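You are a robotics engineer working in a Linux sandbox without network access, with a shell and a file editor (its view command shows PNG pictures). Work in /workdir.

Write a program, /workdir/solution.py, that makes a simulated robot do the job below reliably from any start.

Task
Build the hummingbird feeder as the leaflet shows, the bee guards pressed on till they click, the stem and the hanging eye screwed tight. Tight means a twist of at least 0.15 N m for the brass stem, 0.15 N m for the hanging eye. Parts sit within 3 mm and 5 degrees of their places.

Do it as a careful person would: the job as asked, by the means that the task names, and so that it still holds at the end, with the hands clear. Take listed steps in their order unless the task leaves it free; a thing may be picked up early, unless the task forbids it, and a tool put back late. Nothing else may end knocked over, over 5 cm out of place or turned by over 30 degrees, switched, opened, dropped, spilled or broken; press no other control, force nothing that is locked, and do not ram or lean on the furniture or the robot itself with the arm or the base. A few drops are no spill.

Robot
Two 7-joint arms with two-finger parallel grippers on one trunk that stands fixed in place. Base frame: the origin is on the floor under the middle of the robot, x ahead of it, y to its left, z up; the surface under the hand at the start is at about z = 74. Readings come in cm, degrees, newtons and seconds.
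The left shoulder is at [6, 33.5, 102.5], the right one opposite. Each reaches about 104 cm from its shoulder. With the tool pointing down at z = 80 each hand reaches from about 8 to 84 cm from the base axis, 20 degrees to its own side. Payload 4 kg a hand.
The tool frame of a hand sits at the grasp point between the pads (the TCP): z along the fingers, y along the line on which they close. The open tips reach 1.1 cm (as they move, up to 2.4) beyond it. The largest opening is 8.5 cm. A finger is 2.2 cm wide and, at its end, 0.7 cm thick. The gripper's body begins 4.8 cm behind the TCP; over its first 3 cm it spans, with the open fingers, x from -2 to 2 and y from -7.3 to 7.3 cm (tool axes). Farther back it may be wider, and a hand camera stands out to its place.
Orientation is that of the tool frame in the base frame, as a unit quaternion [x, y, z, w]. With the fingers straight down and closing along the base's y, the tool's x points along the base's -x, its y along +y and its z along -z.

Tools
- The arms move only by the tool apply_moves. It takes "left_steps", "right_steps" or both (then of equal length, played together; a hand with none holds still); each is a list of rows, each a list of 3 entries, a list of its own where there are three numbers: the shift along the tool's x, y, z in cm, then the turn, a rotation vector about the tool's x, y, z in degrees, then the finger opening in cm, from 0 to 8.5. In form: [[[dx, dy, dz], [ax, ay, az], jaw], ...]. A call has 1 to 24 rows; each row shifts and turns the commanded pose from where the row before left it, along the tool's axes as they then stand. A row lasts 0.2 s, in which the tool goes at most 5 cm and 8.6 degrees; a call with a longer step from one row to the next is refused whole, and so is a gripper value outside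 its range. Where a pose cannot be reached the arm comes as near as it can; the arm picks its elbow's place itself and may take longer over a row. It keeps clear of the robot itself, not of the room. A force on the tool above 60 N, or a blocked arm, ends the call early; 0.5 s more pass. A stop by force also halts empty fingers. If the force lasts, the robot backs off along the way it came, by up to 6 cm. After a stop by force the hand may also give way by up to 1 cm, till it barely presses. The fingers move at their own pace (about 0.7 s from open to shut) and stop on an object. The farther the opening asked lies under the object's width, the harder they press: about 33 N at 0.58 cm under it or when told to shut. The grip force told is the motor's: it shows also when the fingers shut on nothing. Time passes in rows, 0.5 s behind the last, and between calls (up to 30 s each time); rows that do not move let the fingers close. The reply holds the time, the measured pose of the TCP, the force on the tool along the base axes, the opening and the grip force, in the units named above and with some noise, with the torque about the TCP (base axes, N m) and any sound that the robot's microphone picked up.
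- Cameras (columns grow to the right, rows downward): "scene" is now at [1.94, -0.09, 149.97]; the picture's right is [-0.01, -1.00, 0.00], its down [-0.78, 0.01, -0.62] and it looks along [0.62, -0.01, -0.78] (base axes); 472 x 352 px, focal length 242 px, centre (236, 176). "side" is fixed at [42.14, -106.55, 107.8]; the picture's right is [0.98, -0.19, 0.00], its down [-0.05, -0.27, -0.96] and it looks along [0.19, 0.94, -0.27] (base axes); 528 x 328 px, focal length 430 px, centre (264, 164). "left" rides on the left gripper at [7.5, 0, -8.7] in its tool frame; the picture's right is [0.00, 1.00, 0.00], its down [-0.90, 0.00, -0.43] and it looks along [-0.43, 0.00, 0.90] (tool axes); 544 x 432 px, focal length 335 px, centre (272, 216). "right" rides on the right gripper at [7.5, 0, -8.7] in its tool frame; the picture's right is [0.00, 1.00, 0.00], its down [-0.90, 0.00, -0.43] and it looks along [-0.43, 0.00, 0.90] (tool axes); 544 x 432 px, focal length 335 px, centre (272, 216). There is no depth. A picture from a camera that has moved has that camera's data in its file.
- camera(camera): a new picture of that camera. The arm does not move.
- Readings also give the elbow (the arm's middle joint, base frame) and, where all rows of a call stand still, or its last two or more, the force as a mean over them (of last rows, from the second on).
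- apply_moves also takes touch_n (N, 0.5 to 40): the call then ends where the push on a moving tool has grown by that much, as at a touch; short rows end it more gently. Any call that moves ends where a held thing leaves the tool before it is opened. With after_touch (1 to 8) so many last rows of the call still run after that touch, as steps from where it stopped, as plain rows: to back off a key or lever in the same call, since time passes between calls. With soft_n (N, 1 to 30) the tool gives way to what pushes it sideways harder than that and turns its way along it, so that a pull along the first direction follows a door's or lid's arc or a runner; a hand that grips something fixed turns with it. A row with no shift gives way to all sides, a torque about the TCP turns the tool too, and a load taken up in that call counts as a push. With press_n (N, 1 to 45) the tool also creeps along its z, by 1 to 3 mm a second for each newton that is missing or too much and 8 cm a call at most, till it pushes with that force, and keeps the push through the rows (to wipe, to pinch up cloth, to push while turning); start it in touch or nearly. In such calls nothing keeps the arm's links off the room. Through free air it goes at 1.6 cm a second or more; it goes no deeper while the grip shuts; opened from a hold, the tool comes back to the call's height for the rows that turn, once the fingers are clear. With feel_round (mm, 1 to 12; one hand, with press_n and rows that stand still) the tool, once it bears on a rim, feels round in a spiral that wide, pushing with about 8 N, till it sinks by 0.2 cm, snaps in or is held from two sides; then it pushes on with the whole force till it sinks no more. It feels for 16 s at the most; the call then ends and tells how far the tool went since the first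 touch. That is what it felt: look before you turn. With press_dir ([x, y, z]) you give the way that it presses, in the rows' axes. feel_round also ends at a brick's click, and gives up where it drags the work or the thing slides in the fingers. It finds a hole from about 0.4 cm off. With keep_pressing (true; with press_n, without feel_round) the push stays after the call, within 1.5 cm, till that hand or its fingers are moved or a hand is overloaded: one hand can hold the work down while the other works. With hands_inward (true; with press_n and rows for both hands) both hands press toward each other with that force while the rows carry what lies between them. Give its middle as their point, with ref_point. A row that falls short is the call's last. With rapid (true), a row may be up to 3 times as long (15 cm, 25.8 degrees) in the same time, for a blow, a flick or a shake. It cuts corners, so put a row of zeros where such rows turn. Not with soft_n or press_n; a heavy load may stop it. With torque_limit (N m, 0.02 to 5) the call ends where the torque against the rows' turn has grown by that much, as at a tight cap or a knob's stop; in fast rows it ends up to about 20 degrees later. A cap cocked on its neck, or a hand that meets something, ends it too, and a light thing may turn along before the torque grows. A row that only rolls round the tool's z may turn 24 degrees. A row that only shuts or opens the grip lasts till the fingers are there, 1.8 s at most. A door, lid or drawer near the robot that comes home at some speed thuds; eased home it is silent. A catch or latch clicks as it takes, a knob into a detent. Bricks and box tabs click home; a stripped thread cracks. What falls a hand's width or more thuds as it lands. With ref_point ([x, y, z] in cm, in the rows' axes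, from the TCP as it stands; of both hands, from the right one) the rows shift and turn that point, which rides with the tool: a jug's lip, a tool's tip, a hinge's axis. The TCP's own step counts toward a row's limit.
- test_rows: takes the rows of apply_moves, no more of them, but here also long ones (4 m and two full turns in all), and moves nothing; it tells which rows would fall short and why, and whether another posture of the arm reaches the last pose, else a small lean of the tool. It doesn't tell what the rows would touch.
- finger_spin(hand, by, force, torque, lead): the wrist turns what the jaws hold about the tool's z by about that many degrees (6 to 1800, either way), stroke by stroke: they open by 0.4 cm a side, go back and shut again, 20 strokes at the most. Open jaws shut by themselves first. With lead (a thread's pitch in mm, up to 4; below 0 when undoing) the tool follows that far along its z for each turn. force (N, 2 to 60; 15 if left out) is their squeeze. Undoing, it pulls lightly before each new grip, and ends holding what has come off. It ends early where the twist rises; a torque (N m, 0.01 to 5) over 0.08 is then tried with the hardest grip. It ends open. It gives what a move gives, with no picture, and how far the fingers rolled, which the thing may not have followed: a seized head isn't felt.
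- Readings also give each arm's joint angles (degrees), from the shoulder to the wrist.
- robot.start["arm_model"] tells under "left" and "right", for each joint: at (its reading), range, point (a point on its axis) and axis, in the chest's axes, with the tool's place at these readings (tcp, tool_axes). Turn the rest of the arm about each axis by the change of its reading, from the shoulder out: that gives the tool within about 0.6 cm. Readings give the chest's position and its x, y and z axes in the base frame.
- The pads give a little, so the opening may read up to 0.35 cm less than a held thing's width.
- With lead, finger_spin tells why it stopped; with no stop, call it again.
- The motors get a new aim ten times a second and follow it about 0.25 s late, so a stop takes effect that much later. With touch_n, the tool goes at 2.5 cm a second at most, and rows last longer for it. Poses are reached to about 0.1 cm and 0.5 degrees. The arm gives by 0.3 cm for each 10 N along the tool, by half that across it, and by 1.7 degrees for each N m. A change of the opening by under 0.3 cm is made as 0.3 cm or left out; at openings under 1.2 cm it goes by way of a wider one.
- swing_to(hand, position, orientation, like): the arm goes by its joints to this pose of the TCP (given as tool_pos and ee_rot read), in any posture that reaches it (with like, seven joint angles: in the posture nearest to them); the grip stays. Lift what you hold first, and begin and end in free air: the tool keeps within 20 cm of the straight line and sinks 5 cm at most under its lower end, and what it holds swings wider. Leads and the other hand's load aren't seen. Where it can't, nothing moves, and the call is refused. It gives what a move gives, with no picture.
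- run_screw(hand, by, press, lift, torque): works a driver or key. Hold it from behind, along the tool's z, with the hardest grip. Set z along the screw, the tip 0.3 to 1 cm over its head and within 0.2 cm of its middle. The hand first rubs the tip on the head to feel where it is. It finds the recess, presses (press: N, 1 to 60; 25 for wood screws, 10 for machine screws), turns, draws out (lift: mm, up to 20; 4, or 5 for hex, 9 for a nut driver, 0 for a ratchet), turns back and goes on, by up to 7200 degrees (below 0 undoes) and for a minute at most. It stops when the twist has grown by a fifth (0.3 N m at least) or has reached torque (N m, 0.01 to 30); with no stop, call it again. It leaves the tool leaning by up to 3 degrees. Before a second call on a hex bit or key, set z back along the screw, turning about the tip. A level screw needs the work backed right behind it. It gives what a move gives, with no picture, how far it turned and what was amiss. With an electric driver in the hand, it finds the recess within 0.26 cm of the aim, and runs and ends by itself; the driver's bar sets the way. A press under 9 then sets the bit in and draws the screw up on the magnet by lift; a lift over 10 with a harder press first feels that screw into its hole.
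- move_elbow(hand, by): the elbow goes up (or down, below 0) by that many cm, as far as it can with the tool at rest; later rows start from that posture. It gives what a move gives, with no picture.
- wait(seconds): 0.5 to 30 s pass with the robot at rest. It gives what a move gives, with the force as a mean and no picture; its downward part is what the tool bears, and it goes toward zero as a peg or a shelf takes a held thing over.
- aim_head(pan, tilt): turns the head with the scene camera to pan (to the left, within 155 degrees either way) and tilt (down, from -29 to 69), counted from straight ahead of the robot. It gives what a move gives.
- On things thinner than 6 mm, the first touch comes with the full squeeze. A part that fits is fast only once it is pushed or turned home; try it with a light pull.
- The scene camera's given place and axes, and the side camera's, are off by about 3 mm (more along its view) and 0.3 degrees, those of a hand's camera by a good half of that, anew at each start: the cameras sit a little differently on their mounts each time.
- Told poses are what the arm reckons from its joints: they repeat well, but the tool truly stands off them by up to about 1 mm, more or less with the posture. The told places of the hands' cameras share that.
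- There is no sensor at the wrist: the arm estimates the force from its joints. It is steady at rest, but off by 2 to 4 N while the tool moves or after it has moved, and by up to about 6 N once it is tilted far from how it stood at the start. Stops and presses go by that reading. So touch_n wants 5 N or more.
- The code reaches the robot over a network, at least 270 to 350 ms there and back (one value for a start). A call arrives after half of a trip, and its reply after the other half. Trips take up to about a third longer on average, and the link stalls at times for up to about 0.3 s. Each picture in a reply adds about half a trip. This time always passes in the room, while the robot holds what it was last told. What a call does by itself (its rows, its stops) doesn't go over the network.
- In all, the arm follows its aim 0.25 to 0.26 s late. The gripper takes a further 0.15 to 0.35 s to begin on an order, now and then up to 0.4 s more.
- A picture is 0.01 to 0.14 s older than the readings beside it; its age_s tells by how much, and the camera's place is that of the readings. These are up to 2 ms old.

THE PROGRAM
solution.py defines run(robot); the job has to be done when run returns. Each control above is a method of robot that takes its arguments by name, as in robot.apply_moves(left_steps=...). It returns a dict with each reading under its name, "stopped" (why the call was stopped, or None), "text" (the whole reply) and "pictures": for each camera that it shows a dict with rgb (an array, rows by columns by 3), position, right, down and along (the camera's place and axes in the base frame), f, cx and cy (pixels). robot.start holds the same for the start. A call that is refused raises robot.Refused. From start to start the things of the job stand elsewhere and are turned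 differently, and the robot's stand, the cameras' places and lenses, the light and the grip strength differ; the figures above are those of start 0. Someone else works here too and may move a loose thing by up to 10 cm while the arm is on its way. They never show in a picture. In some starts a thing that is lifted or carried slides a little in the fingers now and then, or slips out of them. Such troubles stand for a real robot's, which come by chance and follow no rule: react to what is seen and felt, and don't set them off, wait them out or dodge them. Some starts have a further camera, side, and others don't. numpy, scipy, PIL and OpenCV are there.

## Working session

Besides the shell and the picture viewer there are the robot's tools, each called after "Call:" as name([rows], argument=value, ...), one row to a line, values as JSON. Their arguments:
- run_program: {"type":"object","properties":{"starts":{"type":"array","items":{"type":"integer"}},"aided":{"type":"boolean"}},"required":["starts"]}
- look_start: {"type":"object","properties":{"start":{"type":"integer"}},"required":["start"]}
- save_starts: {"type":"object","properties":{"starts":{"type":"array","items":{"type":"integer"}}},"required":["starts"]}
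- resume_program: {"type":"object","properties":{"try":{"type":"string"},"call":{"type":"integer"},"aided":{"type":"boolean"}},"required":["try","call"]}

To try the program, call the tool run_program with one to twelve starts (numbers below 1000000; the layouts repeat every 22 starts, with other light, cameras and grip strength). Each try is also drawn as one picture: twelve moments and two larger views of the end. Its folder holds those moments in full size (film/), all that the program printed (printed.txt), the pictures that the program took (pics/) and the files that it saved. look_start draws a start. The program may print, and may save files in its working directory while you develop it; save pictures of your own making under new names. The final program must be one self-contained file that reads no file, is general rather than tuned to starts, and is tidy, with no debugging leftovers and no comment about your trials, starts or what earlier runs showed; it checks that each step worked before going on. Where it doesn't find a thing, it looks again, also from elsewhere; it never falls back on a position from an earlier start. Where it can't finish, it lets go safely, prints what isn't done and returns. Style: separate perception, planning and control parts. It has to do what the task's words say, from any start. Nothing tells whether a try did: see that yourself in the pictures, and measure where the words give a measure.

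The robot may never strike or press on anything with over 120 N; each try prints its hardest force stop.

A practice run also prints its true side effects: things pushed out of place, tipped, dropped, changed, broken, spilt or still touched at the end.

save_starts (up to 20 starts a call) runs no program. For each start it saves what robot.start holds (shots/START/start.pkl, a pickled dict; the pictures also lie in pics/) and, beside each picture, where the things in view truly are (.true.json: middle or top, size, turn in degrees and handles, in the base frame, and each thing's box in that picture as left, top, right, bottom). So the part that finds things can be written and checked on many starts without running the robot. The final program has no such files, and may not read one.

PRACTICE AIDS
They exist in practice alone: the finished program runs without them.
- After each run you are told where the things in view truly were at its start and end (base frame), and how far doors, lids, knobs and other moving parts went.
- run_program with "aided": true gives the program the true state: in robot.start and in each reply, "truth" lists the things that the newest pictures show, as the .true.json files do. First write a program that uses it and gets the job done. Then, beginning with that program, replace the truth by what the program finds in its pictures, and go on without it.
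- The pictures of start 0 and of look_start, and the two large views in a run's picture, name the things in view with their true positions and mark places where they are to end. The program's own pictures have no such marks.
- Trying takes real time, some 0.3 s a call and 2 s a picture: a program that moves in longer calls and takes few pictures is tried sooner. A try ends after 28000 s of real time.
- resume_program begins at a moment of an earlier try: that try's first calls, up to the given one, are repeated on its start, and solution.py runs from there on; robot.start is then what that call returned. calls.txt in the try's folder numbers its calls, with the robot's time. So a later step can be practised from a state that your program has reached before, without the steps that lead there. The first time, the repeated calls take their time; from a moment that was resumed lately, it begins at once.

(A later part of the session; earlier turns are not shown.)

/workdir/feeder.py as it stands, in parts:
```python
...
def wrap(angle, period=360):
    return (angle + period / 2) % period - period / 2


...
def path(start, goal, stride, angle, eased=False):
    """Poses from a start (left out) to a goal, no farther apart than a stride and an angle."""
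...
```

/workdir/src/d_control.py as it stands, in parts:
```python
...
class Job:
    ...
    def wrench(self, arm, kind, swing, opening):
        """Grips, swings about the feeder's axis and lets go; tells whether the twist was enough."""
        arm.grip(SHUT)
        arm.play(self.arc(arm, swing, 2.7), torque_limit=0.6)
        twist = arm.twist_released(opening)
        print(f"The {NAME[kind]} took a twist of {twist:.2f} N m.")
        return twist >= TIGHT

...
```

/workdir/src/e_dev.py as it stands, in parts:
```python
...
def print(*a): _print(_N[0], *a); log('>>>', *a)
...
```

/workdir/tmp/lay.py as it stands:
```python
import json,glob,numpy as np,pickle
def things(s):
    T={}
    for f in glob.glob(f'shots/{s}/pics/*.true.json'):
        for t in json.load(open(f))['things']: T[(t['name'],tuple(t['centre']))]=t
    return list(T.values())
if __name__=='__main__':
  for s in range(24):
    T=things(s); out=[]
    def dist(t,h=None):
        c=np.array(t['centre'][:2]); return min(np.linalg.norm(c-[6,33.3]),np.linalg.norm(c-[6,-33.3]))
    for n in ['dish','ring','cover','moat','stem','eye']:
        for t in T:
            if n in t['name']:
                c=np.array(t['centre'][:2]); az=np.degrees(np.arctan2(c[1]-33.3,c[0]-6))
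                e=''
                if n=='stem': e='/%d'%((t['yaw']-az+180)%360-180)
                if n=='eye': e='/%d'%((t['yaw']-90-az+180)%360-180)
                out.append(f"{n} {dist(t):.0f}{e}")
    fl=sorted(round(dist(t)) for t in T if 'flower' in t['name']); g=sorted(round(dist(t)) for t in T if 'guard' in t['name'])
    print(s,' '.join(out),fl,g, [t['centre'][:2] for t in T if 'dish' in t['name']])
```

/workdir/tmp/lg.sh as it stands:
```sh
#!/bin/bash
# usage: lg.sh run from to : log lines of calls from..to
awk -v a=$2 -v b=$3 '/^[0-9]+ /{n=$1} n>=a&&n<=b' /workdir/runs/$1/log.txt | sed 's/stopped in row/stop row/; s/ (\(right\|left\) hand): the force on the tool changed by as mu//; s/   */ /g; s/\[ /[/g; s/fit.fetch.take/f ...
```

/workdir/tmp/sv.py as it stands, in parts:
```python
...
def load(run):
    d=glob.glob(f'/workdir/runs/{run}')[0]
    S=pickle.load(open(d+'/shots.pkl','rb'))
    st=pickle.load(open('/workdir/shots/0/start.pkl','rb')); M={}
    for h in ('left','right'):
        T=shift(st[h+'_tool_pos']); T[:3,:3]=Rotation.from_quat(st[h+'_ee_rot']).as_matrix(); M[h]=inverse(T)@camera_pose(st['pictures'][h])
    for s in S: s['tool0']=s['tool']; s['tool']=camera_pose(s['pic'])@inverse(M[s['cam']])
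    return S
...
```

```bash
cd /workdir && for i in 0 1 2 3 4 5 6 7; do echo start $i $(grep -h "stem took" runs/026_start$i/printed.txt | sed 's/The brass stem//; s/took a twist of//; s/ N m.//' | tr '\n' ';') grip $(python3 - <<E
import sys; sys.path[:0]=['/workdir/tmp']
from sv import *
S=load('026_start$i'); out=[]; last=max(i for i,s in enumerate(S) if 'tighten_stem' in s['tag']); n=0
for s in S[last-3:]:
    T={t['name']:t for t in s['truth'] or []}
    if 'brass stem' in T and 'nectar dish' in T:
        out.append((int(wrap(T['brass stem']['yaw']-T['nectar dish']['yaw'])),int(T['nectar dish']['yaw']))); n+=1
        if n in (4,): out.append('|')
        if n==7: break
print(out)
E
); done; tmp/lg.sh 026_start7 150 192 200 | grep "wrench" | sed 's/ q \[[^]]*\]//' | cut -c1-150 | head -24
```

```text
start 0 144 0.48; grip [(159, 83), (157, -95), (157, -95), (157, -95), '|', (151, -96), (151, -96), (151, -96)]
start 1 195 -0.03;201 0.36; grip [(-155, -52), (-155, 129), (-155, 129), (-156, 130), '|', (-164, 130), (-164, 130), (-164, 130)]
start 2 167 0.23; grip [(21, 170), (21, -1), (21, -1), (21, -1), '|', (19, -1), (19, -1), (19, -1)]
start 3 140 0.64; grip [(-40, 80), (-42, -98), (-42, -98), (-42, -98), '|', (-50, -99), (-50, -99), (-50, -99)]
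start 4 153 0.09;159 0.26; grip [(-58, -102), (-58, 79), (-58, 79), (-58, 79), '|', (-62, 79), (-62, 79), (-62, 79)]
start 5 159 0.33; grip [(-40, -79), (-41, 103), (-41, 103), (-41, 103), '|', (-45, 101), (-45, 101), (-45, 101)]
start 6 155 0.19;161 0.21; grip [(-154, -62), (-154, 137), (-154, 137), (-155, 138), '|', (-157, 138), (-157, 138), (-157, 138)]
start 7 159 0.00;165 0.10;171 0.09;177 0.14;183 0.12;189 0.32; grip [(-57, 84), (-57, -92), (-57, -92), (-57, -92), '|', (-60, -92), (-60, -92), (-60, -92)]
155 tighten_stem.wrench.grip 410s l 2 [44.62 5.65 81.94] y-90 l25.2 w 2.6 F [2 0 0] M 0.2 
156 tighten_stem.wrench 414s l 16 [45.02 5.48 81.94] y-132 l24.9 w 2.56 F [2 1 1] M 0.18 
157 tighten_stem.wrench.twist_released 415s l 0 [45.01 5.49 81.94] y-132 l24.9 w 2.56 F [2 1 1] M 0.18 
158 tighten_stem.wrench.twist_released.grip 417s l 2 [44.93 5.46 81.96] y-132 l25.0 w 3.79 F [-1 1 0] M 0.18 
159 tighten_stem.wrench.twist_released 418s l 0 [44.93 5.46 81.96] y-132 l25.0 w 3.79 F [-1 1 0] M 0.18 
161 tighten_stem.wrench.grip 422s l 2 [44.65 5.74 81.97] y-90 l24.8 w 2.6 F [2 0 -1] M 0.21 
162 tighten_stem.wrench 427s l 19 [45.1 5.51 81.94] y-140 l24.8 w 2.56 F [1 -1 2] M 0.37 
163 tighten_stem.wrench.twist_released 429s l 0 [45.1 5.51 81.94] y-140 l24.8 w 2.56 F [1 -2 2] M 0.35 
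164 tighten_stem.wrench.twist_released.grip 430s l 2 [44.98 5.5 81.86] y-141 l24.8 w 3.77 F [-2 -1 1] M 0.24 
165 tighten_stem.wrench.twist_released 432s l 0 [44.98 5.5 81.86] y-141 l24.8 w 3.77 F [-2 -1 1] M 0.25 
167 tighten_stem.wrench.grip 436s l 2 [44.62 5.79 81.9 ] y-90 l25.1 w 2.6 F [4 -2 -2] M 0.22 
168 tighten_stem.wrench 442s l 23 [45.06 5.4 81.94] y-149 l24.9 w 2.6 F [-1 -1 2] M 0.54 
169 tighten_stem.wrench.twist_released 443s l 0 [45.07 5.4 81.94] y-149 l24.9 w 2.6 F [-1 -1 2] M 0.4 
170 tighten_stem.wrench.twist_released.grip 445s l 2 [44.99 5.46 81.94] y-150 l24.9 w 3.79 F [-2 0 0] M 0.3 
171 tighten_stem.wrench.twist_released 446s l 0 [44.99 5.45 81.94] y-150 l24.9 w 3.79 F [-1 0 0] M 0.31 
173 tighten_stem.wrench.grip 450s l 2 [44.6 5.95 81.94] y-90 l25.1 w 2.6 F [2 -1 -2] M 0.25 
174 tighten_stem.wrench 454s l 13 [44.97 5.73 81.94] y-122 l24.9 w 2.6 F [4 -2 0] M 0.28 
175 tighten_stem.wrench.twist_released 455s l 0 [44.96 5.73 81.94] y-122 l24.9 w 2.6 F [4 -2 0] M 0.28 
176 tighten_stem.wrench.twist_released.grip 457s l 2 [44.82 5.74 81.88] y-123 l24.9 w 3.84 F [0 0 1] M 0.17 
177 tighten_stem.wrench.twist_released 458s l 0 [44.79 5.74 81.9 ] y-123 l24.9 w 3.79 F [0 0 0] M 0.14 
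179 tighten_stem.wrench.grip 462s l 2 [44.6 5.93 81.97] y-90 l25.1 w 2.6 F [2 -1 -1] M 0.19 
180 tighten_stem.wrench 467s l 18 [45.04 5.62 81.96] y-136 l25.0 w 2.52 F [3 -2 2] M 0.3 
181 tighten_stem.wrench.twist_released 469s l 0 [45.03 5.62 81.96] y-136 l25.0 w 2.52 F [2 -2 2] M 0.3 
182 tighten_stem.wrench.twist_released.grip 470s l 2 [44.94 5.66 81.9 ] y-136 l25.0 w 3.84 F [-1 1 0] M 0.18 
```

```bash
cd /workdir && f() { tmp/lg.sh $1 $2 $3 230 | grep -v "look shot\|plan_s" | sed 's/ q \[[^]]*\]//; s/ M [-0-9.]*//; s/fit.fetch.//'| cut -c1-150; echo; }; f 026_start1 30 33; f 026_start1 37 42 | grep "sight\|follow"; f 026_start1 351 353; for x in 2:277 2:396 5:187 6:37 7:215; do n=${x#*:}; f 026_start${x%:*} $((n-5)) $((n+12)) | grep " sight\|pinch.grip" | head -4; echo; done
```

```text
30 place_dish.fetch.take.travel.move 63s l 15 [63.4 6.67 89.94] y45 l0.3 w 3.39 F [0 2 -2] 
 sight (0.4) dish [63.37 6.63 77.2 ] t0 q0.87 true [63.4, 6.6, 77.2] yaw -77.0 err [-0.03 0.03]
 plan_grasp (0.1) dish left fit 0.4 [63.37 6.63 78.04] y45 l0
32 place_dish.fetch.take.pinch.travel.move 66s l 7 [63.32 6.6 83.77] y45 l0.3 w 3.39 F [-1 1 -1] 
33 place_dish.fetch.take.pinch.feel 70s l 12 [63.47 6.54 79.07] y45 l0.3 w 3.39 F [1 1 0] stop row 12c
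>>> Trouble: the fingers met something over the nectar dish.

 sight (0.5) dish [55.83 13.96 77.2 ] t0 q0.66 true [55.8, 14.0, 77.2] yaw -77.0 err [0.03 -0.04]
42 place_dish.fetch.take.sight.rise.move 85s l 5 [55.82 13.98 97.03] y60 l0.0 w 8.52 F [-1 0 -1] 
351 f.f.t.pinch.grip 801s r 2 [79.87 -31.41 76.98] y30 l14.7 w 1.59 F [1 -1 3] 
 measure_held (0.0) shift [0.04 0.02 0. ] guard [80.2 -31.22 74.78] t0 q1.00 true [80.2, -31.1, 74.8] yaw 164.0 err [-0. -0.12]
>>> Trouble: no free way for the right arm.
 plan_put_down (0.2) [64.63 -25.2 76.98] y30 l15
353 recover.free_hand.put_down.travel.move 809s r 24 [65. -25.29 80.03] y30 l14.9 w 1.59 F [0 0 1] 

 sight (0.2) guard [37.94 -25.81 74.78] t0 q1.00 true [37.8, -25.8, 74.8] yaw 114.0 err [0.14 -0.01]
276 f.f.t.pinch.grip 682s r 2 [37.91 -25.83 76.74] y-60 l0.1 w 0.0 F [0 -1 1] 
277 f.f.t.pinch.grip 684s r 2 [37.91 -25.83 76.74] y-60 l0.1 w 3.19 F [0 -1 1] 
 sight (0.1) guard [41.19 -32.5 74.79] t0 q1.03 true [41.1, -32.4, 74.8] yaw 118.0 err [0.09 -0.1 ]

 sight (0.2) guard [60.96 -24.77 74.78] t0 q0.81 true [61.0, -24.8, 74.8] yaw 26.0 tilt 90 err [-0.04 0.03]
395 f.f.t.pinch.grip 939s r 2 [60.94 -24.72 76.83] y150 l0.3 w 2.05 F [0 -2 0] 
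396 f.f.t.pinch.grip 940s r 2 [60.94 -24.72 76.83] y150 l0.3 w 3.19 F [0 -2 0] 
 sight (0.1) guard [61.08 -24.93 74.81] t90 q0.91 true [61.0, -24.7, 74.8] yaw 25.0 tilt 90 err [0.08 -0.23]

 sight (0.1) flower [31.28 -3.11 74.6 ] t0 q0.97 true [31.1, -3.0, 74.6] yaw -20.0 err [0.18 -0.11]
186 f.f.t.pinch.grip 473s r 2 [31.19 -3.02 76.61] y120 l0.5 w 0.0 F [0 2 1] 
187 f.f.t.pinch.grip 475s r 2 [31.19 -3.02 76.61] y120 l0.5 w 4.85 F [0 2 1] 
 sight (0.1) flower [47.02 22.97 74.6 ] t0 q0.96 true [47.0, 23.0, 74.6] yaw -48.0 err [0.02 -0.03]

 sight (0.2) ring [68.66 20.62 74.8 ] t0 q0.69 true [68.6, 20.5, 74.8] yaw -83.0 err [0.06 0.12]
36 f.f.t.pinch.grip 80s l 2 [59.33 24.45 77.02] y67 l0.2 w 0.0 F [0 -1 2] 
37 f.f.t.pinch.grip 82s l 2 [59.34 24.45 77.03] y67 l0.2 w 2.01 F [0 -1 2] 
 sight (0.2) ring [74.54 23.76 74.8 ] t0 q0.68 true [74.4, 23.6, 74.8] yaw -82.0 err [0.14 0.16]

 sight (0.1) flower [72.54 6.9 74.6 ] t0 q1.05 true [72.6, 6.9, 74.6] yaw 70.0 err [-0.06 -0. ]
214 f.f.t.pinch.grip 536s l 2 [72.55 6.8 76.8 ] y-135 l8.0 w 0.0 F [2 -1 -1] 
215 f.f.t.pinch.grip 538s l 2 [72.55 6.8 76.8 ] y-135 l8.0 w 4.8 F [2 -1 -1] 
 sight (0.1) flower [70.25 15.43 74.6 ] t0 q0.94 true [70.3, 15.4, 74.6] yaw 63.0 err [-0.05 0.03]
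```

```bash
cd /workdir && sed -n 152,190p src/b_perception.py; cat tmp/ed.py mk.sh tmp/mockall.sh; wc -l tmp/mock*.py; grep -ho "heard: [a-z, ]*" runs/026_start*/log.txt | sort | uniq -c; grep -h "heard" runs/026_start*/log.txt | awk '{print $2}' | sort | uniq -c
```

```text
    def overlap(self, shape, pose, mask):
        drawn = self.draw(shape, pose) & ~self.hidden
        return (drawn & mask).sum() / max(1, (drawn | mask & ~self.hidden).sum())

    def fit(self, shape, pose, mask, shifts=(X, Y), turns=(), reach=4.0, pivot=(0, 0, 0)):
        """Moves a shape along and about the given axes till its silhouette lies on the mask's edge.

        Returns the pose and how well the silhouette has found edges, from 0 to 1.
        """
        distance = edge_distance(mask)
        shifts = np.reshape(shifts, (-1, 3))

        def moved(amounts):
            result = pose
            for axis, amount in zip(turns, amounts[len(shifts):]):
                result = turn(axis, 15 * amount, carry(pose, pivot)) @ result
            return shift(amounts[:len(shifts)] @ shifts) @ result

        def misses(amounts):
            return sample(distance, self.project(carry(moved(amounts), points))).astype(float)

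        still = np.zeros(len(shifts) + len(turns))
        for scale in (reach, max(1.5, reach / 3), 0.8):
            points = self.outline(shape, pose)
            points = points[self.clear(self.project(carry(pose, points)))]
            if len(points) < 8:
                return pose, 0.0

            def slopes(amounts):
                steps = 0.02 * np.eye(len(amounts))
                return np.array([misses(amounts + step) - misses(amounts - step) for step in steps]).T / 0.04

            best = least_squares(misses, still, slopes, loss="cauchy", f_scale=scale, max_nfev=15, ftol=1e-3)
            pose = moved(best.x)
        return pose, 1 - np.mean(np.minimum(abs(best.fun) / max(3, 0.25 * self.scale(place_of(pose))), 1))

    def level_patch(self, image, point, reach, pitch):
        """A level square about a point: its grid, the image's values there, and which of them count."""
def edit(p,pairs):
    p='/workdir/src/'+p; s=open(p).read()
    for a,b in pairs:
        assert s.count(a)==1,(a,s.count(a)); s=s.replace(a,b)
    open(p,'w').write(s)
#!/bin/bash
cd /workdir
cat src/a_base.py src/b_perception.py src/c_planning.py src/d_control.py > feeder.py
if [ "$1" = final ]; then cp feeder.py solution.py; else cat feeder.py src/e_dev.py > solution.py; fi
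python3 -c "import ast;ast.parse(open('solution.py').read())"
cd /workdir; (timeout 570 python3 tmp/mock.py 0 1 2 3 4 5 6 7 8 9 10 > tmp/o1.txt 2>&1 &  timeout 570 python3 tmp/mock.py 11 12 13 14 15 16 17 18 19 20 21 > tmp/o2.txt 2>&1; wait); cat tmp/o1.txt tmp/o2.txt | sed 's/swing left; //g;s/swing right; //g;s/The feeder is built./OK/' | cut -c1-300
84 tmp/mock.py
      5 heard: snap
     34 heard: snap 
      2 fit.insert.feel
     37 fit.press_home.feel
```

```bash
cd /workdir && cat tmp/mock.py
```

```text
import sys,pickle,time,os; sys.path[:0]=['/workdir','/workdir/tmp']
import feeder as F
from feeder import *
import lay, data
np.set_printoptions(suppress=True,precision=1,linewidth=200)
def parts_of(s):
    out=[]
    for t in lay.things(s):
        k=data.NAMES.get(t['name'])
        if not k: continue
        if k=='stem': pose=resting(k,t['centre'],95.4,t['yaw'])
        elif k=='eye': pose=resting(k,t['centre'],103,t['yaw']-90)
        else: pose=resting(k,t['centre'],0,t['yaw'])
        if not any(gap(o.middle,t['centre'])<1.5 for o in out): out.append(Part(k,pose))
    return out
class Mock:
    Refused=RuntimeError
    def __init__(s,st): s.start=st; s.calls=0; s.rows=0; s.notes=[]; s.pic=st['pictures']['left']; s.t0=None
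    def bind(s,job):
        s.job=job; s.tool0=job.arms['left'].pose; s.w={h:8.5 for h in SIDE}; s.grasp=None
    def out(s,h,pose,q,stopped=None,text='heard: snap'):
        return {h+'_tool_pos':place_of(pose),h+'_ee_rot':Rotation.from_matrix(pose[:3,:3]).as_quat(),h+'_joint angles':q,h+'_width':s.w[h],'stopped':stopped,'text':text,h+'_moment':[0,0,0.3*(s.w[h]<3)]}
    def apply_moves(s,**k):
        h='left' if 'left_steps' in k else 'right'; a=s.job.arms[h]; pose=a.pose; q=a.joints[None]; s.calls+=1
        rows=k[h+'_steps']; assert 1<=len(rows)<=24
        obst=s.job.scene.obstacles(); route=[]
        for d,r,j in rows:
            s.rows+=1
            assert np.linalg.norm(d)<=5 and (np.linalg.norm(r)<=8.6 or np.linalg.norm(r[:2])<1e-3 and np.linalg.norm(r)<=24),(d,r)
            st=shift(d); st[:3,:3]=Rotation.from_rotvec(r,degrees=True).as_matrix(); pose=pose@st; route.append(pose[None])
        q,m=a.chain.follow(q,route)
        if m[0]<1 and sum('MARGIN' in n for n in s.notes)<2: s.notes.append(f'MARGIN {m[0]:.0f} {h} {sys._getframe(4).f_code.co_name}/{sys._getframe(5).f_code.co_name} {q[0]}')
        if sys._getframe(4).f_code.co_name=='hold_down' and 'touch_n' in k and k['touch_n']==6: pose=shift(0.6*Z)@pose
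        s.w[h]=j if j>0 else (a.load.width if a.load else s.grasp or 0.5)
        return s.out(h,pose,q[0])
    def wait(s,seconds): return {'text':''}
    def swing_to(s,hand,position,orientation,like):
        a=s.job.arms[hand]; s.notes.append(f'swing {hand}'); q,m=a.chain.follow(np.array([like]),[a.home[None]]); return s.out(hand,a.home,q[0])
    def camera(s,camera):
        T=s.job.arms[camera].pose@inverse(s.tool0); p=dict(s.pic); p['position']=carry(T,p['position'])
        for n in('right','down','along'): p[n]=T[:3,:3]@p[n]
        s.calls+=1
        return {'pictures':{camera:p},'text':''}
def play(seed):
    st=pickle.load(open(f'shots/{seed}/start.pkl','rb')); m=Mock(st); job=Job(m); m.bind(job)
    parts=parts_of(seed); sc=job.scene
    def first_look():
        for a in job.sweep(False): a.table=np.array([130,160,120.])
        sc.loose=list(parts); C=sc.CELLS; sc.viewed[:]=True; sc.bare=(C[...,0]>23)&(C[...,0]<100)&(abs(C[...,1])<72); sc.finish_chart()
        for kind in COUNT:
            while sc.missing(kind):
                p=sc.CELLS[(free_radius(sc,sc.CELLS.reshape(-1,3)).reshape(sc.room.shape)>RADIUS[kind]+4)&(sc.room>14)]; m.notes.append('added '+kind); sc.loose.append(Part(kind,resting(kind,p[np.random.RandomState(0).randint(len(p))],SIDEWAYS_TILT[kind]*(kind in THREAD_TRAVEL))))
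    job.first_look=first_look
    sc.note=lambda v: list(sc.loose)
    def sight(arm,part):
        m.calls+=1
        if part not in sc.loose: sc.loose.append(part)
        part.pose=resting(part.kind,part.middle,*( (0,azimuth(part.pose[:3,0])) if part.standing else (SIDEWAYS_TILT[part.kind],azimuth(part.pose[:3,2]))))
        return part
    job.sight=sight
    p0=job.pinch
    def pinch(arm,part,grasp):
        m.grasp=grasp.handle.width; p0(arm,part,grasp); lean=np.degrees(np.linalg.norm(split(grasp.pose[None])[0]))
        if grasp.purpose!='fit' or lean>1: m.notes.append(f'{part.kind}:{grasp.purpose}{lean:.0f}')
    job.pinch=pinch
    F.measure_held=lambda v,p: p.pose
    h0=F.plan_hold
    def ph(a,w,sc):
        r=h0(a,w,sc); m.notes.append('hold None' if r is None else f'hold {azimuth(place_of(r)-sc.feeder.place):.0f}/{azimuth(-r[:3,2]):.0f}'); return r
    F.plan_hold=ph
    n=[0]
    def follow(f,v):
        if sys._getframe(2).f_code.co_name=='screw_down':
            n[0]+=1
            if n[0]%8>4: f.pose=f.pose@turn(Z,-33)
        return True
    Feeder.follow=follow; Feeder.shows=lambda *a: True; Feeder.find_ports=lambda *a: True
    Feeder.port_place=lambda f,v,port: f.seat('cover',port)[:3,3]
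    F.print=lambda *a: m.notes.append(' '.join(a)) if 'twist' not in a[0] else None
    t=time.time(); job.build()
    F.plan_hold=h0
    print(seed,m.calls,m.rows,f'{time.time()-t:.0f}s',job.site[:2],'; '.join(m.notes))
if __name__=='__main__':
    for s in (map(int,sys.argv[1:]) if sys.argv[1:] else range(22)): play(s)
```

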